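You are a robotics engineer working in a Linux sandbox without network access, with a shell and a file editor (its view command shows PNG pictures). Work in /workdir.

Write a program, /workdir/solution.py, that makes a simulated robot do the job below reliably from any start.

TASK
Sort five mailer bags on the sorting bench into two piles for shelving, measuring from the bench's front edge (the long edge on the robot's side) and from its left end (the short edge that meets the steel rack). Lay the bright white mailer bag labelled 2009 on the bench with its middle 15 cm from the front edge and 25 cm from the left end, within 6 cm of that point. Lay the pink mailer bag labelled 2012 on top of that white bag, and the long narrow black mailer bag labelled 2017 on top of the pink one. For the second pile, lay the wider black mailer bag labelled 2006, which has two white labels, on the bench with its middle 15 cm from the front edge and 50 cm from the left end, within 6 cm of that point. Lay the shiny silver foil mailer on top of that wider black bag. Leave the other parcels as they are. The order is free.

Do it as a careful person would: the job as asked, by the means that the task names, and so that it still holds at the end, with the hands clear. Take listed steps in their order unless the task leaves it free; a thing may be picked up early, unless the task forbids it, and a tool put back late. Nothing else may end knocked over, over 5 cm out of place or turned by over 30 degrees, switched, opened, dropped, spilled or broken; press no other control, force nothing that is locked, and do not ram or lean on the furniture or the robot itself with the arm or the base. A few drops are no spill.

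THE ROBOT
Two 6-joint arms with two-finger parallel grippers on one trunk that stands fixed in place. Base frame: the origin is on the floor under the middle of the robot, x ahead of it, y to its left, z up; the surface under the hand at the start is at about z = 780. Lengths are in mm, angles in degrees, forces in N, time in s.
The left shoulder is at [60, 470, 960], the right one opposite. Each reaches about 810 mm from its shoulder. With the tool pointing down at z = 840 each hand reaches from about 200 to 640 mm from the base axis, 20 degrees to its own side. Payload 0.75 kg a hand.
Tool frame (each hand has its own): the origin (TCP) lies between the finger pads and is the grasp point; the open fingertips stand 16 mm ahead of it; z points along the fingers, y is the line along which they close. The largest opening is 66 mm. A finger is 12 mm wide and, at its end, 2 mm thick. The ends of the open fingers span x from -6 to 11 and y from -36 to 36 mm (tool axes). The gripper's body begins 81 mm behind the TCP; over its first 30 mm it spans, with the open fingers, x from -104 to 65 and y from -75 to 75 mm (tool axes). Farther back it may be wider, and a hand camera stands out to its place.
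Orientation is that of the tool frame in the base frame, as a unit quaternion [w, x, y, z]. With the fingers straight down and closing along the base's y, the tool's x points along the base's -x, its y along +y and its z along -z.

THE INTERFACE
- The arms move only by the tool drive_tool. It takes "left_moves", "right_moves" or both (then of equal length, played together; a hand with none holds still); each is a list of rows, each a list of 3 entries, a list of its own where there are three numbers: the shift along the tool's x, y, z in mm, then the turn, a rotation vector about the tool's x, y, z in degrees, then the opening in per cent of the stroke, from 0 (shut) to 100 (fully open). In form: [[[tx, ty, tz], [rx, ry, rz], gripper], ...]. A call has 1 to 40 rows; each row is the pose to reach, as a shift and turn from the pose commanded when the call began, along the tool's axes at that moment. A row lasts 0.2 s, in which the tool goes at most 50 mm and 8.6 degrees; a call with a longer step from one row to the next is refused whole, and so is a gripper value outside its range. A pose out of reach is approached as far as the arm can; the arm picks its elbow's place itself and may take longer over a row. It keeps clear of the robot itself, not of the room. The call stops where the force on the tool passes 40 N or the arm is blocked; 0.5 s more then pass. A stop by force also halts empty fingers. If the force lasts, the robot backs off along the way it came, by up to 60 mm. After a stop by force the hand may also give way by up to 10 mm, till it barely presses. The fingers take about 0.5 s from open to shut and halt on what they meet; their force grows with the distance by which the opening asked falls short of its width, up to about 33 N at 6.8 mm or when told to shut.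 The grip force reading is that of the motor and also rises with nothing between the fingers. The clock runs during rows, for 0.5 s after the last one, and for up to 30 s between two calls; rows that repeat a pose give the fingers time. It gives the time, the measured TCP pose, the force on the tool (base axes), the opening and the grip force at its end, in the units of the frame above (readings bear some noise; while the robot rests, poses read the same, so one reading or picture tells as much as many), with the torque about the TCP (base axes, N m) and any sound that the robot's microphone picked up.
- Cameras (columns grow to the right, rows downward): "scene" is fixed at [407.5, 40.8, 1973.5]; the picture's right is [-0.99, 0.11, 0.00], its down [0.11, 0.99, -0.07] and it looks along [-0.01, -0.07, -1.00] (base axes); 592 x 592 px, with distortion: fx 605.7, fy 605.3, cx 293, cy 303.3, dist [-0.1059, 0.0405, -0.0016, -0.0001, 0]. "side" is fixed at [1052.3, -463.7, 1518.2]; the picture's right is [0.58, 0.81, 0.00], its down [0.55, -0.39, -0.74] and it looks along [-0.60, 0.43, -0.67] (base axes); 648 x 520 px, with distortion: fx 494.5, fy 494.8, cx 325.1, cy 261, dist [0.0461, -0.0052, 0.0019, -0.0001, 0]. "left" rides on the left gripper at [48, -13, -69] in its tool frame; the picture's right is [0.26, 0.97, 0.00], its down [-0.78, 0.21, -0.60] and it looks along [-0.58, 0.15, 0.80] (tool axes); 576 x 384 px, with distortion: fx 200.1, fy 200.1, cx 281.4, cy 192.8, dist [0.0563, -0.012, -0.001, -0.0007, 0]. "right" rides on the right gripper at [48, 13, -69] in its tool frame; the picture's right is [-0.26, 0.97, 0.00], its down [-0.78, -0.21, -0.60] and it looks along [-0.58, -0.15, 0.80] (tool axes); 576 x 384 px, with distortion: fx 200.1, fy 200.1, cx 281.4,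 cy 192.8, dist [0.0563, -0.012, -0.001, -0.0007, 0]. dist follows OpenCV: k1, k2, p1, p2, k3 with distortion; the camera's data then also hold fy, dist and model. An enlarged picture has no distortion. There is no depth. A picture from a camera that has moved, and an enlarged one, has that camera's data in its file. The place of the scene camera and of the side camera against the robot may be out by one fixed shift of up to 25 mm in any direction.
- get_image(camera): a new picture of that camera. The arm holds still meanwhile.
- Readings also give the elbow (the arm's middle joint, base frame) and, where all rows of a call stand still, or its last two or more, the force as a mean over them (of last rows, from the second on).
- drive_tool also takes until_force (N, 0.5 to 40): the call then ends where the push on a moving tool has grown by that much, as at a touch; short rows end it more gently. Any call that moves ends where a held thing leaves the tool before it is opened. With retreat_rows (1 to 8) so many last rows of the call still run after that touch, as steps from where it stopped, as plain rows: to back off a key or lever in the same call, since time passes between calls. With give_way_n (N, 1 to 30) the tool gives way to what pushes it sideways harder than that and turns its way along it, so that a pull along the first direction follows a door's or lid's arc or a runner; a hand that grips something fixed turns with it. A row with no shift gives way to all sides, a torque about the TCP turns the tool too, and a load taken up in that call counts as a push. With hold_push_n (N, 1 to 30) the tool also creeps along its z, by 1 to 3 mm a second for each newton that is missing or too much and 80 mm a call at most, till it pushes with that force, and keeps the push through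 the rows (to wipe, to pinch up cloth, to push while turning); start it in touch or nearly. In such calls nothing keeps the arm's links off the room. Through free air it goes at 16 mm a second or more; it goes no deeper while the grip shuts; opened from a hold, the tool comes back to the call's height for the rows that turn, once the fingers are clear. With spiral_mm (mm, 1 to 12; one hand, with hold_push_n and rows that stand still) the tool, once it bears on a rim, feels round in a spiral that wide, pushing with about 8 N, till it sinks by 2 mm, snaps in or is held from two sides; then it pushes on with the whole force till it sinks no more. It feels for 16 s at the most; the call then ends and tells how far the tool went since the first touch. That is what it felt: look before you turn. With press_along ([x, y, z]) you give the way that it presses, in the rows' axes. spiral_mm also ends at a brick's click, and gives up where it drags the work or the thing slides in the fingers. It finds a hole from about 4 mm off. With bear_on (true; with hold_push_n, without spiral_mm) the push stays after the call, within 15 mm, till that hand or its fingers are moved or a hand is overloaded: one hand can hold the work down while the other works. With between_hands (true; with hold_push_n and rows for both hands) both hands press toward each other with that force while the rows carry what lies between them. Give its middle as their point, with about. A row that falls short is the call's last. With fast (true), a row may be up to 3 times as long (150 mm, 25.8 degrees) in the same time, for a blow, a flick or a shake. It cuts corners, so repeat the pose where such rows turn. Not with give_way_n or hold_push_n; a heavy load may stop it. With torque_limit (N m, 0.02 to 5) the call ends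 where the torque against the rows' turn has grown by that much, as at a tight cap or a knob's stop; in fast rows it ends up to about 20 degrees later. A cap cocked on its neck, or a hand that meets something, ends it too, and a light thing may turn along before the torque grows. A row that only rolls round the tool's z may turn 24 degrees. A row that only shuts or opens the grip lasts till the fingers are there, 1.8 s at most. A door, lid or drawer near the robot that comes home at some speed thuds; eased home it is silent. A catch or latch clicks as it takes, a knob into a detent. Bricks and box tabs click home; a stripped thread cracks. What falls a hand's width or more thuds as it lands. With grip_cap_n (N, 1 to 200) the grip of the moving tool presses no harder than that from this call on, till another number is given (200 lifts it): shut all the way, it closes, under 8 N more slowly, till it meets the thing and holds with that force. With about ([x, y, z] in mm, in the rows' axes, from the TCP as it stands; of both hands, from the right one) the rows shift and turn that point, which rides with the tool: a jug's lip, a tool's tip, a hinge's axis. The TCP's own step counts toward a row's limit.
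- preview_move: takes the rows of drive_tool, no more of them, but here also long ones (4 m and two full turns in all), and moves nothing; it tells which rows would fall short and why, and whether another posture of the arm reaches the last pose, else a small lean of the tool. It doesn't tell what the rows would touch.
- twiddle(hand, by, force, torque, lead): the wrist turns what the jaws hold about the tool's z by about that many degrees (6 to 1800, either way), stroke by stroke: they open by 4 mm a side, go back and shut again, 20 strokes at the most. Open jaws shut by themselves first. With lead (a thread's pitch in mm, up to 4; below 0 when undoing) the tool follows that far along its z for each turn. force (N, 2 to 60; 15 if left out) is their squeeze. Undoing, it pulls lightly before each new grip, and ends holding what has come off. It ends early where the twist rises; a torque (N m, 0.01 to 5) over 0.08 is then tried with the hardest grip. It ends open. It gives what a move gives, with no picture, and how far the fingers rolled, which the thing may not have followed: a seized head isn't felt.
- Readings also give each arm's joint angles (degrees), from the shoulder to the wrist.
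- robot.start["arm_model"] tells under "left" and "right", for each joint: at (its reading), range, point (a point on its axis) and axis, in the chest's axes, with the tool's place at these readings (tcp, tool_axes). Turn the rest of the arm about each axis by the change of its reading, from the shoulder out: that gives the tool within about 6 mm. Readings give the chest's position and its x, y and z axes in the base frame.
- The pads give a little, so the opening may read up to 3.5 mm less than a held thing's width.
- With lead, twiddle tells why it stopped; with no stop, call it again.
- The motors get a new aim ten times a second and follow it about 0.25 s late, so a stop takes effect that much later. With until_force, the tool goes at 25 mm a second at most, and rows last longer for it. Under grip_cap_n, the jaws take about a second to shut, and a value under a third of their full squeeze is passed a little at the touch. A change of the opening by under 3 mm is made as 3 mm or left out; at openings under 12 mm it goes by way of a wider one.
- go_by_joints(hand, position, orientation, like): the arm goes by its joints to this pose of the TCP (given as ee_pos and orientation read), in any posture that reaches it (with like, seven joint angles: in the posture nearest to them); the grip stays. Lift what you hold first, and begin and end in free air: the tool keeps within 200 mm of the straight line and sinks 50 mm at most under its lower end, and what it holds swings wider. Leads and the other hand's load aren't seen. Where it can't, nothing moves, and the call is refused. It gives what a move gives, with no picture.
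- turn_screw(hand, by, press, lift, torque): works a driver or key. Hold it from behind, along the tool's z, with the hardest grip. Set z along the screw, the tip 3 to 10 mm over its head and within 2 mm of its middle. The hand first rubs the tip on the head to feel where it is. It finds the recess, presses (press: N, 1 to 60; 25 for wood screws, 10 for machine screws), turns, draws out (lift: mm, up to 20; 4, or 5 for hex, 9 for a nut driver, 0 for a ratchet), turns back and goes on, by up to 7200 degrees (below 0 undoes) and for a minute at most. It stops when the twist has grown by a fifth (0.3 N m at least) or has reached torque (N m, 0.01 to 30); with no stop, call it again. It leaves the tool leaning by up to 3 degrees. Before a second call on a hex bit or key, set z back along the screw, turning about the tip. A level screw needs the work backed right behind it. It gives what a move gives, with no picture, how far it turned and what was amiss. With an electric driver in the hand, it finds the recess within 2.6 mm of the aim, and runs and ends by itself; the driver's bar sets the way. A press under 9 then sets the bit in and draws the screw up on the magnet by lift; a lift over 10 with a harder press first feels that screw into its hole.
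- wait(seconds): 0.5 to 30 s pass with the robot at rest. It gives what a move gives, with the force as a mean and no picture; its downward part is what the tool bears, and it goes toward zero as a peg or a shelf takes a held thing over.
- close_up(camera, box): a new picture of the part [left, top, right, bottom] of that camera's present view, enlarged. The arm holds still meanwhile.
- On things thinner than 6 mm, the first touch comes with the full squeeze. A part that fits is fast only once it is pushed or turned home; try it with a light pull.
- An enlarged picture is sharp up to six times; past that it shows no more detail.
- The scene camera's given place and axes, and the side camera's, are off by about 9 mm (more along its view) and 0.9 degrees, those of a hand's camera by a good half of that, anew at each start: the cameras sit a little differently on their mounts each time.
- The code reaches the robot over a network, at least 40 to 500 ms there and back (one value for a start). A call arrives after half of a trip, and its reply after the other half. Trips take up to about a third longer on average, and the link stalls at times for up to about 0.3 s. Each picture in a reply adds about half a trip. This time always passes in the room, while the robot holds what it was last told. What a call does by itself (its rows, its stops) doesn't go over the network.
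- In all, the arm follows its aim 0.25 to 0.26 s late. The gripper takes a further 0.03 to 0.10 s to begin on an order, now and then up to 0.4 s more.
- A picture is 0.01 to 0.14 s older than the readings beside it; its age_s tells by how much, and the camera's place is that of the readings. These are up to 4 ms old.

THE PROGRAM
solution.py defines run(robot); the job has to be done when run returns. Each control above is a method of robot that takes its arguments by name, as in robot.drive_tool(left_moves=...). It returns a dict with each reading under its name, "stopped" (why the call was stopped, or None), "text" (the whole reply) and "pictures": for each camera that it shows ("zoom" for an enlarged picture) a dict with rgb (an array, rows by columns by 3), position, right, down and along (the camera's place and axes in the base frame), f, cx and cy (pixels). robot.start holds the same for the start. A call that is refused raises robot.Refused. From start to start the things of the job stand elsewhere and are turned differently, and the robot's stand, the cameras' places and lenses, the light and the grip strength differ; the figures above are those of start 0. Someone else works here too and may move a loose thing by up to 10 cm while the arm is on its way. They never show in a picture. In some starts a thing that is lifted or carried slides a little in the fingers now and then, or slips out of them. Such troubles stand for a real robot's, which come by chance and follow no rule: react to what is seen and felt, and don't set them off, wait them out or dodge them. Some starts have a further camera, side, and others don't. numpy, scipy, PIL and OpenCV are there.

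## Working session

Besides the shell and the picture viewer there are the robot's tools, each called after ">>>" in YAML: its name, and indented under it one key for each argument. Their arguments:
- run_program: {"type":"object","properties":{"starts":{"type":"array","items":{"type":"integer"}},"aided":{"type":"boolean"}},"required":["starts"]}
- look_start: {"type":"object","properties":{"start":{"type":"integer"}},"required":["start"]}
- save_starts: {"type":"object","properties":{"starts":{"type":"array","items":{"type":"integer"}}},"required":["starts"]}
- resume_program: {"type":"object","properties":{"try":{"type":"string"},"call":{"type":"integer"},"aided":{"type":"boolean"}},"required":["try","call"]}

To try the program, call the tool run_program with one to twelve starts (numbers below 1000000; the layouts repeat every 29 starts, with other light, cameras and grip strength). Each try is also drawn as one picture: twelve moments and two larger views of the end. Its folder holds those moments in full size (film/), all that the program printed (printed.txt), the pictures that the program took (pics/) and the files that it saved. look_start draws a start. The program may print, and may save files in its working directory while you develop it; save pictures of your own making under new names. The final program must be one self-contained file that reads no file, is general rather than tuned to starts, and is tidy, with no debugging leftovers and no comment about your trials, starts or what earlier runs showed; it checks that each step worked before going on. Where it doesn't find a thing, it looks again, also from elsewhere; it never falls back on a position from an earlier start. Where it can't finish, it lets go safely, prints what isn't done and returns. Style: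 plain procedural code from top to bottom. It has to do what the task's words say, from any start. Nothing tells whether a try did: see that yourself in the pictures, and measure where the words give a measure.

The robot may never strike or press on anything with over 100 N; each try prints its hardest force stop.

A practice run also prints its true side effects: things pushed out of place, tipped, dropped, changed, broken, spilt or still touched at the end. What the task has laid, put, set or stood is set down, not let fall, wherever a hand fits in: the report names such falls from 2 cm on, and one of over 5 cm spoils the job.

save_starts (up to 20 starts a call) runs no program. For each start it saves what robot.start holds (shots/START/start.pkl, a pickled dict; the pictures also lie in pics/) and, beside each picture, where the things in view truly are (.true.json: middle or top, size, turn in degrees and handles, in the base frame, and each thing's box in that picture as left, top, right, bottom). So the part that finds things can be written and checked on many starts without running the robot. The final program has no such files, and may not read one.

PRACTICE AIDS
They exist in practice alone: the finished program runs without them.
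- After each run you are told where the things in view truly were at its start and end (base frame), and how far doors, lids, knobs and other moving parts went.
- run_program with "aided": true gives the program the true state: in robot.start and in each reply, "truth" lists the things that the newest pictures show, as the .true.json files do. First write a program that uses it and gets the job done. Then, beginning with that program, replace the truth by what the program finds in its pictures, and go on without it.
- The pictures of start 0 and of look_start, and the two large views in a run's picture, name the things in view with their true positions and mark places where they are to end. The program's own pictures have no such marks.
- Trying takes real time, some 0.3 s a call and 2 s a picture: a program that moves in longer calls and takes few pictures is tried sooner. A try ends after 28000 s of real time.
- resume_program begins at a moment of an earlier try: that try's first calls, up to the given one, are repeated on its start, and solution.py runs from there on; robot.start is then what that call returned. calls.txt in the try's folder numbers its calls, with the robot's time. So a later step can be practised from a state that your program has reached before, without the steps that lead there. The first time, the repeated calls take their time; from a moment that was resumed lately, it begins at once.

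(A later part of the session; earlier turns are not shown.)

```bash
cd /workdir; python dev/mv.py 'runs/0[12][0-9]_*' long 2>/dev/null | grep -E 'lv[0-9]>7' | cut -c1-150 | sort -k1,1 -s | awk '{print}' | sed 's/  */ /g' | tail -130
```

```text
 long L lv0>75 ln27 rel -70 sp -12 press z 24 F 17 off 3,-7 mv 4 | dt5.8 op 0.0 z133 F -1 STOP 19/21 slip bag 28,-212,-116 | end 25,-211 z17
 long L lv0>75 ln15 rel 9 sp 60 press z 21 F 16 off 12,-4 mv 1 | dt6.7 op 1.1 z 99 F 10 bag -6,-6,-17 | end -10,-16 z75
 long R lv0>75 ln27 rel 15 sp -8 press z 25 F 17 off 5,10 mv 6 | dt7.4 op 0.7 z 97 F 10 bag 1,-12,-13 | end -8,-25 z76
 long L lv0>75 ln 6 rel -62 sp 4 press z 22 F 20 off -2,-8 mv 3 | dt4.6 op 0.0 z142 F -5 STOP 10/18 slip bag 20,-3,-122 | end 25,-146 z20
 long L lv0>75 ln 3 rel 15 sp 80 press z 20 F 18 off -4,-6 mv 1 | dt4.7 op 0.0 z138 F 1 STOP 10/26 slip bag -2,-5,-119 | end 4,-134 z19
 long L lv0>75 ln 0 rel 10 sp 68 press z 20 F 18 off -4,-8 mv 2 | dt7.1 op 4.0 z 98 F 7 bag -13,-0,-10 | end -18,6 z82
 long L lv0>75 ln 3 rel -66 sp 0 press z 22 F 18 off 1,3 mv 3 | dt6.3 op 0.0 z 98 F 2 STOP 18/18 slip bag -3,-7,-14 | end -11,-16 z77
 long L lv0>75 ln 3 rel -65 sp -8 press z 24 F 22 off -4,1 mv 4 | dt6.1 op 2.1 z 97 F 7 bag -7,-6,-7 | end -4,-2 z82
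 long L lv0>75 ln 0 rel -68 sp -12 press z 22 F 20 off 5,9 mv 4 | dt5.4 op 0.0 z 95 F -3 STOP 8/18 slip bag 10,-22,-79 | end 21,-159 z16
 long L lv0>75 ln 0 rel -63 sp -8 press z 22 F 19 off 6,8 mv 2 | dt5.7 op 0.5 z100 F 10 bag 6,-6,-17 | end 10,-5 z76
 long L lv0>75 ln 3 rel -61 sp -16 press z 24 F 19 off -1,-1 mv 4 | dt5.4 op 0.0 z140 F 1 STOP 13/18 slip bag -7,-46,-109 | end -6,-98 z31
 long L lv6>75 ln 0 rel -36 sp 8 press z 22 F 18 off -4,6 mv 3 | dt5.2 op10.2 z 97 F 8 bag 6,-4,-12 | end -1,3 z82
 long L lv0>75 ln18 rel -72 sp -28 press z 24 F 18 off -16,-0 mv 4 | dt5.3 op 0.0 z140 F -6 STOP 10/20 slip bag 13,1,-125 | end -14,-221 z15
 long L lv0>75 ln 9 rel -60 sp -16 press z 22 F 18 off -9,-3 mv 2 | dt5.5 op 0.0 z142 F -2 STOP 13/20 slip bag -11,-92,-127 | end -33,-207 z16
 long L lv0>75 ln 3 rel -20 sp 24 press z 22 F 18 off -6,2 mv 2 | dt4.4 op 0.0 z142 F -6 STOP 10/19 slip bag -3,16,-126 | end -52,-158 z18
 long L lv0>75 ln 0 rel -24 sp 20 press z 20 F 20 off -3,0 mv 0 | dt6.0 op 9.0 z 97 F 7 bag 1,6,-10 | end -34,-10 z70
 long R lv0>75 ln27 rel 5 sp 12 press z 27 F 14 off 2,6 mv 6 | dt8.0 op 6.8 z 96 F 9 bag 1,-11,-10 | end 2,-7 z85
 long L lv0>75 ln 6 rel -1 sp -20 press z 22 F 11 off 3,5 mv 3 | dt6.6 op 1.8 z102 F 11 bag -4,-8,-17 | end 1,-25 z81
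 long L lv0>75 ln 9 rel -9 sp 8 press z 24 F 14 off 4,-10 mv 1 | dt7.2 op 9.4 z 99 F 9 bag -8,3,-13 | end -5,-4 z82
 long L lv0>75 ln 3 rel -11 sp -28 press z 22 F 13 off -8,-9 mv 1 | dt6.1 op 2.9 z 99 F 11 bag 14,3,-15 | end 20,4 z83
 long L lv0>75 ln 0 rel -0 sp 4 press z 22 F 13 off 6,3 mv 3 | dt6.5 op 9.4 z 96 F 7 bag -9,-1,-10 | end 2,-18 z83
 long L lv0>75 ln 3 rel -10 sp -16 press z 23 F 12 off -4,13 mv 3 | dt6.8 op 1.2 z 99 F 10 bag 6,-1,-21 | end 10,-2 z78
 long L lv0>75 ln 9 rel -19 sp 16 press z 21 F 12 off -8,-5 mv 3 | dt6.9 op 0.8 z139 F -2 STOP 14/17 slip bag -54,-52,-90 | end -52,-61 z47
 long L lv0>75 ln 0 rel 1 sp 24 press z 26 F 15 off -2,-4 mv 1 | dt7.4 op 8.2 z 94 F 6 bag 1,4,-12 | end 0,-24 z69
 long L lv0>75 ln 3 rel -5 sp 8 press z 19 F 10 off -9,-12 mv 2 | dt6.4 op 2.7 z 97 F 8 bag 7,8,-15 | end 10,-16 z64
 long L lv0>75 ln 6 rel -5 sp -4 press z 20 F 9 off -4,15 mv 3 | dt6.5 op 0.0 z100 F 9 bag 12,-10,-23 | end 21,-2 z74
 long L lv0>75 ln 0 rel -4 sp -36 press z 21 F 11 off -9,11 mv 2 | dt6.7 op 1.0 z137 F -1 STOP 15/19 slip bag -107,-53,-108 | end -102,-55 z29
 long L lv0>75 ln 9 rel 4 sp 80 press z 20 F 12 off -4,6 mv 2 | dt8.5 op 6.1 z100 F 12 bag -2,-1,-20 | end 1,-1 z79
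 long L lv0>75 ln 0 rel -6 sp -12 press z 20 F 16 off -2,-13 mv 0 | dt6.6 op 1.1 z 99 F 9 bag 3,9,-18 | end -1,8 z81
 long L lv0>75 ln 9 rel -18 sp -16 press z 21 F 13 off 1,1 mv 4 | dt7.5 op 4.0 z100 F 10 bag 1,-5,-15 | end -2,1 z83
 long L lv0>75 ln 3 rel -2 sp -4 press z 21 F 14 off -3,11 mv 4 | dt7.6 op 8.4 z 98 F 7 bag 3,-1,-8 | end -3,-13 z85
 long L lv0>75 ln 9 rel -6 sp 24 press z 20 F 12 off 1,6 mv 3 | dt6.5 op 9.7 z 97 F 7 bag 3,3,-11 | end 12,-12 z82
 long L lv0>75 ln21 rel -35 sp -16 press z 28 F 13 off 2,8 mv 6 | dt7.4 op 4.6 z101 F 11 bag -2,-0,-12 | end -0,17 z88
 long L lv0>75 ln12 rel -24 sp 8 press z 22 F 12 off -5,-7 mv 1 | dt7.2 op 1.3 z 99 F 10 bag 3,1,-20 | end -1,7 z78
 long L lv0>75 ln 3 rel 2 sp -16 press z 18 F 13 off -12,-10 mv 0 | dt7.2 op 0.0 z164 F 1 STOP 13/19 slip bag -76,-16,-143 | end -84,-84 z21
 long L lv1>75 ln 0 rel -3 sp 4 press z 17 F 11 off -14,-5 mv 1 | dt7.1 op 6.4 z 99 F 10 bag 11,12,-14 | end 6,0 z83
 long L lv0>75 ln 3 rel -4 sp -8 press z 20 F 12 off 4,1 mv 2 | dt6.7 op 1.3 z101 F 10 bag -3,-10,-18 | end -4,-3 z82
 long L lv0>75 ln 0 rel -3 sp -8 press z 16 F 11 off -9,-8 mv 2 | dt7.1 op 4.6 z100 F 9 bag 5,1,-10 | end 6,9 z87
 long L lv0>75 ln 9 rel -17 sp -4 press z 21 F 11 off -3,12 mv 1 | dt6.7 op 2.3 z100 F 10 bag 5,-13,-14 | end 7,-34 z76
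 long L lv0>75 ln 6 rel 1 sp 16 press z 21 F 12 off 10,26 mv 5 | dt6.7 op10.1 z 97 F 6 bag -2,-14,-9 | end -4,-28 z83
 long L lv0>75 ln 3 rel -2 sp -24 press z 21 F 13 off -5,-1 mv 1 | dt7.4 op 1.3 z 98 F 10 bag 6,-10,-16 | end 5,13 z78
 long L lv0>75 ln 0 rel -3 sp 8 press z 20 F 18 off 10,-3 mv 1 | dt5.4 op 0.0 z155 F -6 STOP 10/21 slip bag 9,3,-137 | end -8,-128 z18
 long L lv0>75 ln 0 rel -1 sp 8 press z 20 F 20 off 5,-4 mv 0 | dt7.2 op 2.2 z102 F -4 bag -6,-5,-14 | end -6,-6 z87
 long L lv0>75 ln 3 rel 3 sp 0 press z 20 F 17 off 4,7 mv 3 | dt7.5 op 9.6 z101 F -9 bag -2,0,-11 | end -4,9 z88
 long L lv0>75 ln12 rel -36 sp 8 press z 22 F 20 off -2,-11 mv 4 | dt8.8 op 2.1 z101 F -2 bag -1,2,-17 | end -0,12 z83
 long L lv0>75 ln 3 rel -3 sp 12 press z 19 F 17 off -19,-12 mv 3 | dt8.4 op 1.1 z101 F -2 bag 7,16,-12 | end 5,7 z84
 long L lv0>75 ln 3 rel -5 sp -12 press z 19 F 18 off 5,-0 mv 3 | dt7.4 op 8.4 z 99 F -4 bag 2,-11,-7 | end -1,-13 z87
 long L lv0>75 ln 3 rel -4 sp -8 press z 18 F 18 off 7,10 mv 2 | dt7.4 op 5.8 z102 F -4 bag -5,-9,-12 | end -7,-8 z86
 long L lv0>75 ln 0 rel 1 sp -16 press z 16 F 17 off -6,-11 mv 4 | dt7.7 op 8.4 z101 F -5 bag 6,5,-5 | end 2,5 z91
 long L lv0>75 ln 0 rel -5 sp -16 press z 18 F 18 off 3,-10 mv 4 | dt7.8 op 5.7 z101 F -4 bag -4,2,-12 | end -7,15 z86
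 long L lv0>75 ln 0 rel -4 sp 8 press z 21 F 19 off 1,6 mv 5 | dt7.5 op 7.3 z 99 F -4 bag -3,2,-14 | end -3,3 z82
 long L lv0>75 ln 6 rel 2 sp 8 press z 18 F 21 off -3,12 mv 6 | dt7.1 op 0.0 z101 F -1 bag 10,-1,-20 | end 5,7 z80
 long L lv0>75 ln 6 rel -3 sp -4 press z 20 F 18 off 7,20 mv 8 | dt6.7 op 9.8 z100 F -8 bag -5,-14,-7 | end -9,-6 z91
 long L lv0>75 ln 0 rel -1 sp -12 press z 20 F 21 off -14,15 mv 8 | dt7.8 op 1.3 z 99 F -6 bag 11,-12,-29 | end -2,-3 z64
 long L lv0>75 ln 0 rel -0 sp 52 press z 18 F 15 | dt8.4 op11.5 z101 F -5 
 long L lv0>75 ln15 rel -2 sp -92 press z 21 F 15 off 4,-3 mv 6 | dt9.9 op 1.6 z104 F -1 bag 4,8,-28 | end -9,12 z76
 long R lv0>75 ln15 rel 29 sp 8 no pinch | end 304,-285 z14
 long R lv0>75 ln15 rel 29 sp 8 press z 19 F 34 off -288,-164 mv 0 | dt3.0 op 0.0 z 19 F -1 bag 287,163,-5 | end 304,-285 z14
 long L lv0>75 ln12 rel -10 sp 16 press z 20 F 19 off -10,0 mv 9 | dt7.3 op 6.7 z 99 F -4 bag 8,11,-13 | end 6,5 z83
 long L lv0>75 ln12 rel -5 sp -24 press z 21 F 19 off -0,-16 mv 2 | dt8.5 op10.4 z 96 F -7 bag -7,6,-6 | end -6,9 z87
 long L lv0>75 ln 3 rel -19 sp -28 press z 20 F 17 off 3,-3 mv 4 | dt7.9 op 1.4 z104 F -4 bag -9,-0,-20 | end -14,3 z86
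 long L lv0>75 ln 0 rel -5 sp -16 press z 20 F 19 off 7,3 mv 4 | dt7.3 op 8.9 z100 F -4 bag -12,4,-9 | end -15,0 z88
 long L lv0>75 ln 0 rel 2 sp -40 press z 21 F 20 off 8,10 mv 2 | dt7.9 op 6.3 z100 F -5 bag -9,-2,-14 | end -7,0 z81
 long L lv0>75 ln 3 rel -1 sp -24 press z 19 F 18 off -4,5 mv 5 | dt7.7 op 2.3 z103 F -3 bag 1,-4,-18 | end -0,-0 z83
 long L lv0>75 ln 0 rel -2 sp -28 press z 18 F 18 off 6,5 mv 4 | dt8.4 op 1.9 z100 F -4 bag -10,-6,-12 | end -17,-7 z85
 long L lv0>75 ln24 rel -12 sp 12 press z 21 F 16 off 0,-2 mv 6 | dt7.6 op 1.4 z 98 F -4 bag 3,3,-18 | end -1,-5 z79
 long R lv0>75 ln15 rel 28 sp 76 press z 18 F 23 off -153,23 mv 0 | dt7.8 op 0.0 z 96 F -4 bag 304,-279,-71 | end 302,-283 z25
 long R lv0>75 ln12 rel 24 sp 52 press z 24 F 18 off -2,12 mv 3 | dt8.4 op 6.8 z103 F -2 bag 9,-10,-9 | end -1,-9 z89
 long L lv0>75 ln18 rel -23 sp -12 press z 22 F 18 off -1,2 mv 4 | dt7.6 op 9.1 z 95 F -9 bag -1,4,-10 | end -5,6 z83
 long L lv0>75 ln 6 rel -8 sp 4 press z 19 F 20 off -0,-18 mv 3 | dt8.4 op 7.0 z 98 F -5 bag -0,6,-13 | end -4,8 z83
 long L lv0>75 ln 3 rel -3 sp -24 press z 20 F 19 off 2,-2 mv 4 | dt7.6 op 1.4 z103 F -5 bag -5,-7,-19 | end -7,2 z84
 long L lv0>75 ln 0 rel -2 sp -28 press z 19 F 17 off 3,-16 mv 2 | dt8.1 op 2.4 z101 F -4 bag -5,0,-15 | end -9,6 z84
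 long L lv0>75 ln 3 rel 2 sp -16 press z 19 F 18 off -6,12 mv 7 | dt8.0 op 9.3 z101 F -8 bag 9,2,-8 | end 2,-5 z87
 long L lv0>75 ln12 rel -30 sp -8 press z 21 F 18 off 11,10 mv 4 | dt11.2 op 5.9 z100 F -5 bag -7,-5,-12 | end -9,-5 z84
```

```bash
cd /workdir; wc -l dev/exp*.py dev/e[1-5].py dev/rel*.py dev/x[12].py; for f in dev/exp3.py dev/e4.py dev/e5.py; do echo "== $f"; head -50 $f | cut -c1-190; done; ls runs | cut -d_ -f1 | uniq -c | tr '\n' ' '
```

```text
   73 dev/exp1.py
   91 dev/exp2.py
   84 dev/exp3.py
   16 dev/e1.py
   37 dev/e2.py
   31 dev/e3.py
   42 dev/e4.py
   38 dev/e5.py
   11 dev/rel.py
   28 dev/rel2.py
   56 dev/x1.py
   57 dev/x2.py
  564 total
== dev/exp3.py

# ======== grip over time / flutter release ========
def _tb(n): return np.array(_D['pos'][n],float)
def _cycle(job,hand,name,goal,angle,level,k,hold,extra,rng):
    R=job['robot']; _D['cur']=name
    for n in BAGS: job['bags'][n]['at']=_tb(n)[:2]
    b=job['bags'][name]; b['level']=0.; before=_tb(name); noise=rng.normal(0,7,2); b['at']=b['at']+noise
    if hold: goal,angle,level=b['at']-10*unit(heading(hand,b['at'])),b['angle'],0.
    move=plan_move(job,hand,name,goal,angle,level)
    if not move: return 'N'
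    axes,pinch,end_axes=move['axes'],move['pinch'],move['end_axes']
    if hold: end_axes=axes; move['place']=pinch; move['spin']=0.
    tips=BENCH_Z-FINGERTIP*axes[2,2]
    go(job,hand,reachable_pose(hand,at_height(pinch,tips+130),axes,100))
    z=tips+np.interp(reach(hand,pinch),(330,560),(6,1))-extra
    go(job,hand,(at_height(pinch,z),axes,100),step=25.)
    st=lambda: dict(t=job['reading']['time'],bag=_tb(name),p=job['reading'][hand+'_ee_pos'],F=job['reading'][hand+'_contact_force'],op=job['reading'][hand+'_opening'],g=job['reading'][hand+'
    S=[st()]
    pressed=job['aim'][hand][0]; carry=tips+(level+56 if level else 60 if hold else 22)
    al=lambda xy,f: reachable_pose(hand,at_height(xy,carry+np.interp(reach(hand,xy),(360,690),(15,45))),f,0)
    lifted,arrived=al(pinch,axes),al(move['place'],end_axes)
    lowered=(at_height(move['place'],tips+level+6),end_axes,0)
    shut=[(pressed+0.3*(r%2)*UP,axes,0) for r in range(3)]
    down=glide(arrived,lowered,30.)+[lowered,(lowered[0]+9*UP,end_axes,0),(lowered[0]+18*UP,end_axes,0)]
    if hold:
        tr=drive(job,hand,shut); S.append(st())
        tr=tr or drive(job,hand,glide(shut[-1],lifted)); S.append(st())
        for _ in range(3):
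            if not tr: tr=drive(job,hand,[(lifted[0]+3*(r%2)*UP,axes,0) for r in (1,2)]); S.append(st())
        if not tr: tr=drive(job,hand,down)
    else:
        tr=drive(job,hand,shut+glide(shut[-1],lifted)+glide(lifted,arrived)+down)
        if not tr: b['angle']+=move['spin']
    T=[st()]
    p,ax,_=job['aim'][hand]; d=0.5*UP-0.5*ax[:,2]
    P=lambda r,o: reachable_pose(hand,p+r*d,ax,o)
    drive(job,hand,[(p,ax,60)]); T.append(st())
    go(job,hand,P(29,60),step=25.); T.append(st())
    drive(job,hand,[P(29,100)]); T.append(st())
    go(job,hand,P(49,100),step=25.); T.append(st())
    drive(job,hand,[P(49,45),P(49,100)]); T.append(st())
    go(job,hand,P(80,100),step=25.); T.append(st())
    ride=not tr and T[-1]['bag'][2]-T[1]['bag'][2]>10
    if ride: drive(job,hand,[P(80,45),P(80,100)]); T.append(st())
    b['level']=level
    _log(ev='rel',k=k,name=name,level=level,hold=hold,extra=extra,noise=noise,lean=move['lean'],rel=fold(move['yaw']-b['angle']),tr=tr,S=S,T=T,goal=goal,ride=bool(ride),hand=hand,before=befo
    return 'R' if ride else '!' if tr else '.'
def run(robot):
    _track(robot.start); R=_Spy(robot)
    DIM={'white':83,'pink':103,'long':0,'wide':87,'foil':0}
== dev/e4.py
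import time
K=np.array([0,0,1.])
def edge_R(az,tilt,sign):
    a=np.array([np.cos(np.radians(az)),np.sin(np.radians(az)),0]);t=np.radians(tilt)
    z=a*np.sin(t)-K*np.cos(t); u=a*np.cos(t)+K*np.sin(t); y=sign*u
    return np.stack([np.cross(y,z),y,z],1),a,u
def run(robot):
    init(robot); QUIET[0]=True; t0=time.time()
    sid=start_id(robot)
    tilt,ins={3:(0,-5),4:(25,0),10:(40,15),13:(52,25)}[sid]
    print('start',sid,'tilt',tilt,'ins',ins)
    for name,h in [('wide','right'),('foil','right'),('long','right'),('pink','left')]:
        c,yaw,t=bag(name); L,W,_=DIM[name]
        hd=heading(h,c)
        k=min(range(4),key=lambda k:abs((yaw+90*k-hd+180)%360-180)); az=yaw+90*k; half=(L if k%2==0 else W)/2
        R,a,u=edge_R(az,tilt,-1 if h=='right' else 1)
        def tcp(ins,z): return np.array([c[0],c[1],780+z])-a*(half-ins)+33*u-16*R[:,2]
        d,q=ik(h,tcp(ins,0),R)
        if d>603: print(name,'too far',d); continue
        out=min(ins,-10) if tilt>10 else ins
        top=tcp(out,90)-a*20
        move(h,[*top[:2],1000] if ik(h,[*top[:2],1000],R)[0]<600 else top+[0,0,40],R,100,step=45,astep=8,tag='over')
        goj(h,top,R)
        move(h,tcp(out,-3),R,100,step=15,hold=1,tag='down')
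        if ins!=out: move(h,tcp(ins,-3),R,100,step=10,hold=1,tag='in')
        o=f"{name} k{k} q{q.round()} err{meas(h)[0]-S[h]['p']} F{S['r'][h+'_contact_force'][2]} c{c} {brief(name)}"
        zoom('side',c,170)
        move(h,None,None,0,hold=1,tag='shut'); o+=f"\n    shut {S['r'][h+'_opening']} {brief(name)}"
        G=S[h]['p']
        move(h,G+[0,0,120]-a*20,R,0,step=20,tag='lift'); o+=f" lift {S['r'][h+'_opening']} {brief(name)}"
        zoom('side',c+[0,0,50],170)
        for i in range(3):
            if S['r'][h+'_opening']==0: break
            S['r']=robot.wait(seconds=2); o+=f" {S['r'][h+'_opening']}"
        o+=brief(name); zoom('side',c+[0,0,50],170)
        if name=='wide': move(h,S[h]['p']+[-20,190,0],R,0,step=30,tag='carry'); G=G+[-20,190,0]; o+=f" carry {S['r'][h+'_opening']}"
        move(h,G+[0,0,8],R,0,step=20,tag='lower'); o+=f" low {S['r'][h+'_opening']} {brief(name)}"
        move(h,None,None,60,tag='open')
        move(h,G+[0,0,30]-R[:,2]*70,R,100,step=20,tag='up'); o+=f" off {brief(name)}"
        move(h,[*(0.85*S[h]['p'][:2]+0.15*SH[h][:2]),980],R,100,step=45,tag='up2')
        print(o)
    print('real',time.time()-t0)
== dev/e5.py
def run(robot):
    init(robot); QUIET[0]=True; t0=time.time()
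    sid=start_id(robot)
    V={3:dict(),4:dict(ax=90),10:dict(depth=-8),13:dict(ax=90,depth=-8),12:dict(depth=14),16:dict(ax=90,depth=14),
       23:dict(op=65),25:dict(ax=90,op=65),27:dict(ax=45),9:dict(nclose=10),15:dict(ax=90,nclose=10),5:dict(rise=12)}[sid]
    P=dict(ax=0,depth=0,op=100,nclose=3,rise=0); P.update(V)
    for name,h in [('wide','right'),('foil','right'),('long','right'),('pink','left'),('white','left')]:
      if name=='pink':
          move('right',[250,-500,1020],orient(0),100,step=45,astep=8); move('left',[330,300,1000],orient(-30),100,step=45,astep=8)
      for rep in range(2):
        c,yaw,t=bag(name); hd=heading(h,c); lean=need_lean(h,[*c[:2],800],598)
        if name=='white': hd=heading(h,c)
        if lean>8 or name=='white' : R=orient(hd,lean)
        else:
            ya=(yaw+P['ax']+90-hd+90)%180-90; R=rot(K,hd)@rot([0,1,0],-lean)@rot(K,ya)@DOWN
        rel=(np.degrees(np.arctan2(R[1,1],R[0,1]))-yaw+90)%180-90
        G=np.array([c[0],c[1],780.])-16*R[:,2]
        back=np.array([np.cos(np.radians(hd)),np.sin(np.radians(hd)),0])
        move(h,G+[0,0,120]-back*15,R,P['op'],step=45,astep=8,tag='over')
        goj(h,G+[0,0,85],R)
        c2,_,_=bag(name)
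        if np.linalg.norm(c2-c)>15: log(moved=name,by=c2-c); continue
        move(h,G+[0,0,P['depth']],R,P['op'],step=15,hold=1,tag='press')
        z0=meas(h)[0][2]-G[2]; F0=S['r'][h+'_contact_force'][2]; G=S[h]['p']; T0=S['r']['time']
        n=P['nclose']
        poses=[(G+[0,0,0.3*(i%2)+P['rise']*(i+1)/n],R,0 if n==3 else P['op']*(1-(i+1)/n)) for i in range(n)]+[(G+[0,0,P['rise']+0.5],R,0)]
        top=G+[0,0,85-P['depth']]
        poses+=[(G+(top-G)*(i+1)/3,R,0) for i in range(3)]
        r=path(h,poses); ops=[r[h+'_opening']]; ts=[r['time']-T0]
        _,_,t=bag(name); hang=[t['centre'][2]-780,meas(h)[0][2]-796,[v[2]-780 for v in t.get('corners',[])]]
        for k in range(4):
            if r['stopped'] or ops[-1]==0: break
            r=path(h,[(top+back*4*((i+1)%2),R,0) for i in range(6)]); ops.append(r[h+'_opening']); ts.append(r['time']-T0)
        log(sid=sid,V=V,name=name,rep=rep,lean=lean,rel=rel,z0=z0,F0=F0,ops=ops,ts=np.array(ts),hang=hang,slip=bool(r['stopped']),gf=r[h+'_grip_force'])
        if ops[-1]>0:
            move(h,G+[0,0,22-P['depth']],R,0,step=25); 
            path(h,[(S[h]['p']+[0,0,0.3*i],R,60) for i in range(3)]+[(S[h]['p']+[0,0,25*i],R,60) for i in (1,2,3,4)])
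    print('real',time.time()-t0)
      1 003       1 004       1 005       1 006       1 007       4 008      12 009       8 010      10 011       8 012      10 016      12 017      12 018      12 019      12 020      12 021       1 022      12 023       8 024      12 025      12 026      12 027       1 028       1 029 
```

```bash
cd /workdir; grep -l '"ev": "rel"' runs/*/log.jsonl | cut -d/ -f2 | tr '\n' ' '; python - <<'E'
import json,glob,numpy as np
rows=[]
for f in sorted(glob.glob('/workdir/runs/*/log.jsonl')):
    for l in open(f):
        e=json.loads(l)
        if e.get('ev')=='rel' and e.get('hold'):
            S=e['S']
            rows.append((e['name'],S[1]['op'],f"{e['name']:5s} ex{e['extra']} F{S[0]['F'][2]:.0f} z{S[0]['p'][2]-780:.0f} rel{e['rel']:.0f} ops "+' '.join(f"{s['op']:.1f}@{s['t']-S[0]['t']:.1f}" for s in S[1:]+e['T'][:1])+f" g{S[1]['g']:.0f} hang {S[-1]['bag'][2]-S[-1]['p'][2]:.0f} {'SLIP' if e['tr'] else ''}"))
print(len(rows))
for r in sorted(rows):
    if r[0] in('long',): print(r[2])
E
```

```text
018_start0 018_start1 018_start14 018_start19 018_start2 018_start21 018_start24 018_start3 018_start4 018_start5 018_start6 018_start8 019_start0 019_start1 019_start14 019_start19 019_start2 019_start21 019_start24 019_start3 019_start4 019_start5 019_start6 019_start8 020_start0 020_start14 020_start19 020_start20 020_start21 020_start24 020_start26 020_start3 020_start4 020_start5 020_start6 020_start8 156
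long  ex0.0 F9 z33 rel-20 ops 2.1@2.9 0.0@5.1 0.0@5.1 g33 hang -75 SLIP
long  ex0.0 F8 z36 rel-2 ops 4.5@3.0 1.9@4.6 1.0@5.8 1.0@6.9 1.0@8.6 1.0@8.6 g14 hang -44 SLIP
long  ex0.0 F12 z24 rel-23 ops 5.1@3.1 2.1@4.6 1.6@5.8 2.1@7.0 1.8@8.1 1.6@10.5 g20 hang -12 
long  ex12.0 F17 z19 rel-6 ops 5.1@2.4 3.9@3.8 3.9@4.8 3.9@5.8 2.1@6.8 1.4@9.0 g33 hang -22 
long  ex0.0 F10 z22 rel-14 ops 5.2@2.5 5.2@3.9 4.4@5.0 3.0@6.0 1.5@7.0 0.0@9.2 g33 hang -33 
long  ex0.0 F7 z33 rel-2 ops 6.1@2.8 1.3@4.9 1.6@6.1 1.0@7.3 1.3@8.5 1.6@10.7 g14 hang -27 
long  ex0.0 F11 z22 rel-3 ops 6.3@2.3 6.7@3.7 6.7@4.9 6.7@5.9 6.7@7.0 5.9@9.2 g27 hang -15 
long  ex0.0 F6 z29 rel1 ops 6.3@6.3 6.5@8.0 2.1@9.8 1.5@11.1 1.5@12.4 0.0@15.4 g11 hang -33 SLIP
long  ex12.0 F19 z18 rel-16 ops 6.4@2.4 5.3@3.8 5.1@4.8 4.8@5.7 4.6@6.7 4.4@8.9 g24 hang -15 
long  ex0.0 F6 z32 rel-11 ops 6.5@6.3 1.1@8.5 1.1@9.8 1.3@11.1 1.7@12.4 0.8@14.9 g9 hang -28 
long  ex0.0 F7 z17 rel-5 ops 6.5@2.6 8.1@4.0 7.8@5.0 7.6@6.6 8.1@7.6 6.5@9.6 g25 hang -3 
long  ex0.0 F10 z20 rel-2 ops 6.6@2.9 7.0@4.7 6.6@5.8 6.6@7.0 6.6@8.2 5.9@10.3 g23 hang -8 
long  ex0.0 F14 z26 rel-4 ops 6.7@3.0 6.7@4.4 5.5@5.5 5.5@6.5 5.5@7.5 5.5@9.5 g28 hang -18 
long  ex0.0 F7 z30 rel-1 ops 6.7@3.0 4.5@4.8 1.6@6.0 1.6@7.2 1.6@8.4 1.3@10.6 g18 hang -34 
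long  ex0.0 F13 z24 rel-14 ops 7.0@2.9 7.0@4.3 7.0@5.3 7.0@6.3 7.0@7.4 6.7@9.6 g24 hang -14 
long  ex12.0 F16 z17 rel0 ops 7.0@2.4 6.5@4.1 6.8@5.4 6.8@6.6 6.8@7.9 6.8@10.1 g26 hang -8 
long  ex0.0 F11 z22 rel-3 ops 7.1@2.3 6.9@3.9 6.4@5.0 6.4@6.1 6.0@7.2 5.8@9.6 g29 hang -10 
long  ex12.0 F18 z20 rel-12 ops 7.1@2.6 7.1@4.4 5.9@5.6 1.9@7.4 1.9@8.6 0.6@11.0 g26 hang -24 
long  ex0.0 F12 z25 rel2 ops 7.2@2.9 1.8@4.8 1.8@5.9 1.4@7.0 1.8@8.0 0.0@10.1 g21 hang -31 
long  ex0.0 F12 z22 rel-4 ops 7.3@2.8 7.0@4.2 7.0@5.2 7.0@6.1 7.0@7.1 7.3@9.1 g29 hang -11 
long  ex0.0 F12 z22 rel-1 ops 7.6@2.7 7.6@4.3 7.2@5.4 7.2@6.4 6.8@7.5 6.8@9.6 g26 hang -13 
long  ex0.0 F12 z23 rel-4 ops 7.6@2.6 7.6@3.9 7.6@4.9 7.6@5.9 7.0@6.9 6.2@8.8 g26 hang -10 
long  ex12.0 F14 z16 rel-1 ops 7.6@2.4 8.1@4.1 8.1@5.3 8.1@6.6 8.4@7.9 7.6@10.1 g26 hang -3 
long  ex12.0 F14 z19 rel-23 ops 7.6@2.5 7.4@3.9 6.7@4.9 6.4@5.9 6.9@6.9 7.6@9.1 g23 hang -9 
long  ex12.0 F15 z20 rel-14 ops 7.6@2.2 7.6@3.6 7.1@4.6 7.1@5.7 7.4@6.7 6.9@8.8 g26 hang -11 
long  ex12.0 F18 z20 rel-9 ops 7.6@2.6 6.9@3.9 6.5@4.9 6.5@5.9 3.8@7.3 2.1@9.3 g23 hang -18 
long  ex12.0 F19 z17 rel-0 ops 7.6@3.2 7.3@4.8 7.3@6.1 7.3@7.4 7.3@8.6 6.5@10.9 g30 hang -10 
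long  ex0.0 F12 z20 rel-4 ops 7.7@2.2 4.5@3.8 4.5@5.1 4.5@6.3 4.9@7.4 5.2@9.8 g22 hang -15 
long  ex0.0 F12 z22 rel-5 ops 7.7@2.7 7.3@4.3 7.7@5.5 7.3@6.6 7.7@7.7 8.0@10.1 g23 hang -16 
long  ex0.0 F10 z22 rel-3 ops 7.9@2.3 8.6@3.7 8.6@4.8 8.3@5.8 8.3@6.9 7.9@8.9 g24 hang -11 
long  ex12.0 F21 z19 rel-1 ops 8.0@2.1 7.3@3.5 7.6@4.4 7.3@5.4 6.9@6.4 6.9@8.3 g26 hang -10 
long  ex12.0 F17 z17 rel1 ops 8.1@2.8 6.8@4.5 3.5@6.2 4.3@7.5 4.3@8.8 3.2@11.1 g26 hang -14 
long  ex12.0 F18 z20 rel-5 ops 8.1@3.1 6.6@5.0 6.8@6.5 6.6@7.9 6.6@9.3 6.4@12.0 g28 hang -11 
long  ex0.0 F13 z24 rel-0 ops 8.2@2.9 3.0@4.5 1.7@5.8 0.0@7.3 0.0@7.3 g32 hang -61 SLIP
long  ex12.0 F20 z19 rel-10 ops 8.2@3.3 7.1@4.7 6.7@5.7 6.1@6.7 6.3@7.6 6.3@9.6 g33 hang -13 
long  ex12.0 F18 z20 rel-1 ops 8.4@2.9 6.9@4.6 7.1@6.0 7.1@7.3 6.7@8.5 7.8@11.0 g29 hang -11 
long  ex12.0 F20 z21 rel-3 ops 8.4@2.9 6.3@4.5 5.7@5.8 5.5@7.0 2.9@8.3 1.3@10.8 g27 hang -24 
long  ex0.0 F13 z22 rel-6 ops 8.7@2.7 8.7@4.2 8.5@5.4 8.3@6.5 7.1@7.7 4.6@9.9 g29 hang -19 
long  ex12.0 F17 z20 rel-16 ops 8.8@2.7 9.0@4.1 6.9@5.0 6.9@6.0 6.9@7.2 6.9@9.3 g20 hang -8 
long  ex12.0 F18 z18 rel-5 ops 8.8@2.7 7.7@4.5 7.7@5.9 7.7@7.3 7.7@8.8 7.5@11.3 g27 hang -2 
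long  ex0.0 F11 z20 rel-5 ops 8.9@2.5 9.2@3.9 8.9@4.9 8.9@5.8 8.4@6.8 8.6@8.8 g27 hang -8 
long  ex0.0 F11 z21 rel-14 ops 9.2@2.8 9.0@4.3 8.3@5.6 6.4@6.7 1.8@7.8 1.4@10.1 g29 hang -33 
long  ex12.0 F18 z20 rel-5 ops 9.7@3.9 8.8@5.7 8.8@7.1 8.8@8.6 8.8@10.0 8.8@12.4 g24 hang -9 
long  ex0.0 F10 z22 rel-2 ops 10.1@2.7 9.7@4.6 9.0@5.8 9.0@6.9 9.0@7.9 8.6@10.0 g29 hang -14 
long  ex0.0 F12 z25 rel-25 ops 10.1@3.2 9.8@4.8 9.8@6.0 9.8@7.1 9.8@8.3 10.1@10.7 g27 hang -16 
long  ex0.0 F12 z24 rel-10 ops 10.2@3.0 7.4@4.6 6.1@5.9 1.9@6.9 1.9@6.9 g20 hang -34 SLIP
long  ex12.0 F18 z20 rel-1 ops 11.8@2.9 10.5@4.5 10.1@5.7 1.9@7.5 1.3@8.7 1.9@11.0 g26 hang -32 
long  ex12.0 F17 z21 rel-5 ops 13.6@3.6 12.8@5.4 12.1@7.0 4.4@8.4 2.9@9.9 2.4@12.3 g28 hang -23 
```

```bash
cd /workdir; cat > dev/dr.py <<'E'
# how each first laying on a pile went: push on the bag below, error, turn
import sys,json,glob,numpy as np
fold=lambda a:(a+90)%180-90
below={'pink':'white','long':'pink','foil':'wide'}; T={k:[] for k in below}
for pat in sys.argv[1].split(','):
  for d in sorted(glob.glob('/workdir/runs/'+pat)):
    try: E=[json.loads(l) for l in open(d+'/log.jsonl')]
    except FileNotFoundError: continue
    for i,e in enumerate(E):
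        if e['ev']=='survey' and not (e['args'] and e['args'][0]): S=e
        if e['ev']=='plan' and e['plan'] and e['name'] in below and e['level']>20 and S['bags'][e['name']]['level']<10:
            n=e['name']; j=next((m for m in range(i,len(E)) if E[m]['ev']=='moved'),len(E)); D=[x for x in E[i:j] if x['ev']=='drive' and x['g']==0]
            nx=next((x for x in E[j:] if x['ev']=='survey'),None)
            if not D or not nx or n not in nx['true']: continue
            b=below[n]; tr=nx['true']; p=e['plan']; way=np.array(p['place'])-p['pinch']; L=np.linalg.norm(way); way/=L
            mv=np.array(tr[b][:2])-S['true'][b][:2]; err=np.array(tr[n][:2])-e['goal']
            T[n].append((d[-13:],bool(D[-1]['stop']),np.linalg.norm(mv),mv@way,np.linalg.norm(err),err@way,tr[n][2]-780,D[-1]['op'],L,D[0]['rows'],abs(fold(nx['bags'][n]['angle']-nx['bags'][b]['angle'])) if n in nx['bags'] and b in nx['bags'] else np.nan))
for n,r in T.items():
    ok=np.array([x[2:] for x in r if not x[1]])
    if not len(ok): continue
    q=lambda c:'/'.join(f'{v:.0f}' for v in np.nanpercentile(ok[:,c],(10,50,90,100)))
    print(f"{n} n{len(r)} slips {sum(x[1] for x in r)} below moved {q(0)} along {q(1)} err {q(2)} along {q(3)} z {q(4)} thin {(ok[:,5]<3).mean():.2f} way {q(6)} rows {q(7)} turn {q(8)}")
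    if len(sys.argv)>2:
        for x in r:
            if x[1] or x[2]>12 or x[4]>22: print('   ',x[0],x[1],np.round(x[2:],0))
E
python dev/dr.py '016_*,017_*'; echo; python dev/dr.py '021_*'; echo;  python dev/dr.py '026_*,027_*' v; grep -n "carry =" dev/main*.py
```

```text
pink n23 slips 0 below moved 0/1/5/10 along 0/1/5/8 err 5/14/46/135 along -8/4/32/84 z 50/55/59/59 thin 0.30 way 224/239/263/275 rows 18/20/26/29 turn 4/4/12/72
long n25 slips 3 below moved 1/3/14/40 along -5/-0/7/39 err 5/13/25/35 along -23/-5/7/12 z 74/82/85/88 thin 0.45 way 157/180/249/414 rows 17/19/21/25 turn 4/8/16/84
foil n25 slips 0 below moved 0/1/6/9 along -1/0/2/9 err 4/16/66/240 along -38/2/18/44 z 38/50/52/54 thin 0.44 way 254/292/317/351 rows 21/26/29/30 turn 0/8/20/28

pink n12 slips 0 below moved 0/1/2/4 along 0/1/1/4 err 8/15/19/22 along -9/-4/15/17 z 55/57/59/60 thin 0.33 way 231/240/246/251 rows 22/22/28/29 turn 0/4/8/12
long n13 slips 1 below moved 1/3/9/65 along -1/2/8/65 err 4/10/13/17 along -7/3/12/15 z 80/86/91/91 thin 0.42 way 152/163/214/228 rows 21/21/22/23 turn 0/4/11/12
foil n13 slips 1 below moved 0/1/2/7 along -1/0/0/1 err 4/10/28/39 along -19/4/8/16 z 50/51/53/53 thin 0.17 way 276/288/307/320 rows 28/30/31/32 turn 0/6/16/20

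pink n24 slips 0 below moved 0/1/7/12 along 0/1/4/7 err 7/12/21/89 along -13/4/12/20 z 53/56/59/61 thin 0.38 way 229/243/257/262 rows 22/22/27/28 turn 0/6/23/48
    026_start1012 False [  2.   2.  89.  20.  35.   8. 246.  22.   8.]
    027_start1022 False [  2.   1.  25. -20.  60.   5. 239.  28.   4.]
    027_start1029 False [ 12.   2.  11.   0.  53.   0. 248.  22.  48.]
long n28 slips 5 below moved 1/2/19/74 along -1/1/13/74 err 4/14/22/28 along -13/1/12/18 z 72/84/88/90 thin 0.39 way 145/162/225/387 rows 22/23/25/31 turn 0/8/20/44
    026_start1012 False [ 15.  15.   7.   4.  67.   7. 177.  23.   8.]
    026_start1013 True [  1.   1.  68.  -5.  69.   0. 165.  23.   8.]
    026_start1015 False [  1.   1.  23.   3.  76.   2. 171.  23.   4.]
    026_start1018 True [  4.  -2.  99. -93.  35.   0. 163.  23.  16.]
    026_start1018 False [ 20. -19.  14.  12.  84.   8.  86.  21.   4.]
    026_start1021 True [   0.    0.  158. -152.   16.    0.  166.   23.    4.]
    026_start1021 False [ 74.  74.  13.  13.  71.   1. 150.  22.  28.]
    027_start1022 False [  2.  -2.  26.  -4.  89.   8. 229.  23.  20.]
    027_start1025 True [  3.  -2.  37. -28.  78.   0. 158.  23.  16.]
    027_start1027 False [ 52.  50.   6.  -0.  67.   2. 161.  23.  44.]
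    027_start1031 True [   1.    0.  120. -116.   16.    0.  149.   22.    4.]
    027_start1031 False [  2.   2.  28.  -9.  87.   8. 129.  22.   4.]
foil n24 slips 0 below moved 0/1/3/20 along -1/0/1/9 err 6/10/18/27 along -10/2/10/23 z 49/50/52/53 thin 0.54 way 283/291/308/320 rows 27/30/32/33 turn 0/4/16/56
    026_start1013 False [  1.   0.  24. -17.  50.   2. 300.  29.   0.]
    026_start1014 False [ 20.   9.  17.  -6.  45.   2. 300.  31.  56.]
    026_start1020 False [  1.   1.  27.  23.  50.   8. 309.  24.  24.]
dev/main.py:693:    carry = tips_on_bench + (over + 25 + 0.22 * BAGS[name]["size"][0] if over else 22)
dev/main_016.py:647:    carry = tips_on_bench + (over + 44 if over else 22)
dev/main_017.py:659:    carry = tips_on_bench + (over + 68 if over else 22)
dev/main_021.py:659:    carry = tips_on_bench + (over + 58 if over else 22)
dev/main_025.py:675:    carry = tips_on_bench + (over + 25 + 0.22 * BAGS[name]["size"][0] if over else 22)
dev/main_old.py:543:    carry = BENCH_Z + tip + (over + 38 if over else 22)
```

```bash
cd /workdir; python dev/lg.py runs/027_start1027 55 125 sp | cut -c1-230; ls runs/027_start1027/pics | tr '\n' ' '
```

```text
63 t126 wh 390,137 a2 l0 e-2,-5 z17 0.00/0.2|pi 389,139 a-10 l42 e1,-8 z57 0.00/1.0|lo 381,-22 a10 l0 e-8,-9 z17 0.00/1.0|wi 371,-306 a82 l0 e-8,-5 z23 0.00/1.0|fo 594,-303 a-6 l0 e-7,-13 z19 0.00/1.0|
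  PLAN left long 389,139 lv75 pinch 381,-22 yaw 13 lean 3 spin -20
67 t137 lo 381,-19 a6 l0 e-11,-3 z18 0.00/0.1|
78 t156 wh 384,149 a10 l0 e-8,7 z17 0.00/0.1|pi 410,168 a30 l42 e6,-28 z43 0.00/0.3|lo 382,128 a-14 l75 e-1,-11 z67 0.00/1.0|wi 371,-306 a82 l0 e-8,-5 z23 0.00/1.0|fo 594,-303 a-6 l0 e-7,-13 z19 0.00/1.0|
  PLAN left long 410,168 lv75 pinch 382,128 yaw -17 lean 0 spin 44
82 t166 lo 376,136 a-18 l75 e-6,-5 z63 0.00/0.0|
     83 t175.8 l rows23 g0 p408,164,951 F4,-2,2 op0.6 j0,81,66 bag 353,157,840 stopped in row 15 (left hand): the held thing left the tool; the comma
93 t187 wh 384,146 a6 l0 e-7,3 z16 0.00/0.2|pi 407,171 a22 l42 e4,-27 z38 0.00/0.3|lo 357,143 a10 l75 e4,-14 z60 0.00/1.0|wi 371,-306 a82 l0 e-8,-5 z23 0.00/1.0|fo 594,-303 a-6 l0 e-7,-13 z19 0.00/1.0|
  PLAN left long 407,171 lv75 pinch 357,143 yaw 12 lean 0 spin 12
99 t200 lo 356,142 a10 l74 e5,-17 z55 0.00/0.1|
     100 t209.4 l rows19 g0 p406,170,879 F7,-7,2 op0.0 j0,66,65 bag 388,168,847 stopped in row 17 (left hand): the held thing left the tool; the comma
110 t221 wh 384,149 a10 l0 e-7,7 z16 0.00/0.1|pi 413,165 a30 l42 e10,-36 z36 0.00/0.3|lo 400,138 a-18 l75 e2,-13 z65 0.00/1.0|wi 371,-306 a82 l0 e-8,-5 z23 0.00/1.0|fo 594,-303 a-6 l0 e-7,-13 z19 0.00/1.0|
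  PLAN right wide 383,-108 lv0 pinch 371,-306 yaw 78 lean 0 spin 8
113 t232 wi 366,-304 a82 l0 e-14,-3 z16 0.00/0.0|
124 t252 wh 384,149 a10 l0 e-7,7 z16 0.00/0.1|pi 413,165 a30 l42 e10,-36 z36 0.00/0.3|lo 400,138 a-18 l75 e2,-13 z65 0.00/1.0|wi 381,-105 a-86 l0 e-6,-4 z15 0.00/1.0|fo 595,-303 a-6 l0 e-6,-13 z19 0.00/1.0|
  PLAN right foil 381,-105 lv34 pinch 595,-303 yaw -3 lean 0 spin 100
000_left.json 000_left.png 000_right.json 000_right.png 000_scene.json 000_scene.png 000_side.json 000_side.png 006_scene.json 006_scene.png 007_scene.json 007_scene.png 011_zoom.json 011_zoom.png 013_zoom.json 013_zoom.png 022_scene.json 022_scene.png 023_scene.json 023_scene.png 027_scene.json 027_scene.png 041_scene.json 041_scene.png 046_scene.json 046_scene.png 060_scene.json 060_scene.png 065_scene.json 065_scene.png 078_scene.json 078_scene.png 083_scene.json 083_scene.png 096_scene.json 096_scene.png 101_scene.json 101_scene.png 114_scene.json 114_scene.png 121_scene.json 121_scene.png 133_scene.json 133_scene.png 136_scene.json 136_scene.png 148_scene.json 148_scene.png 151_scene.json 151_scene.png 163_scene.json 163_scene.png 
```

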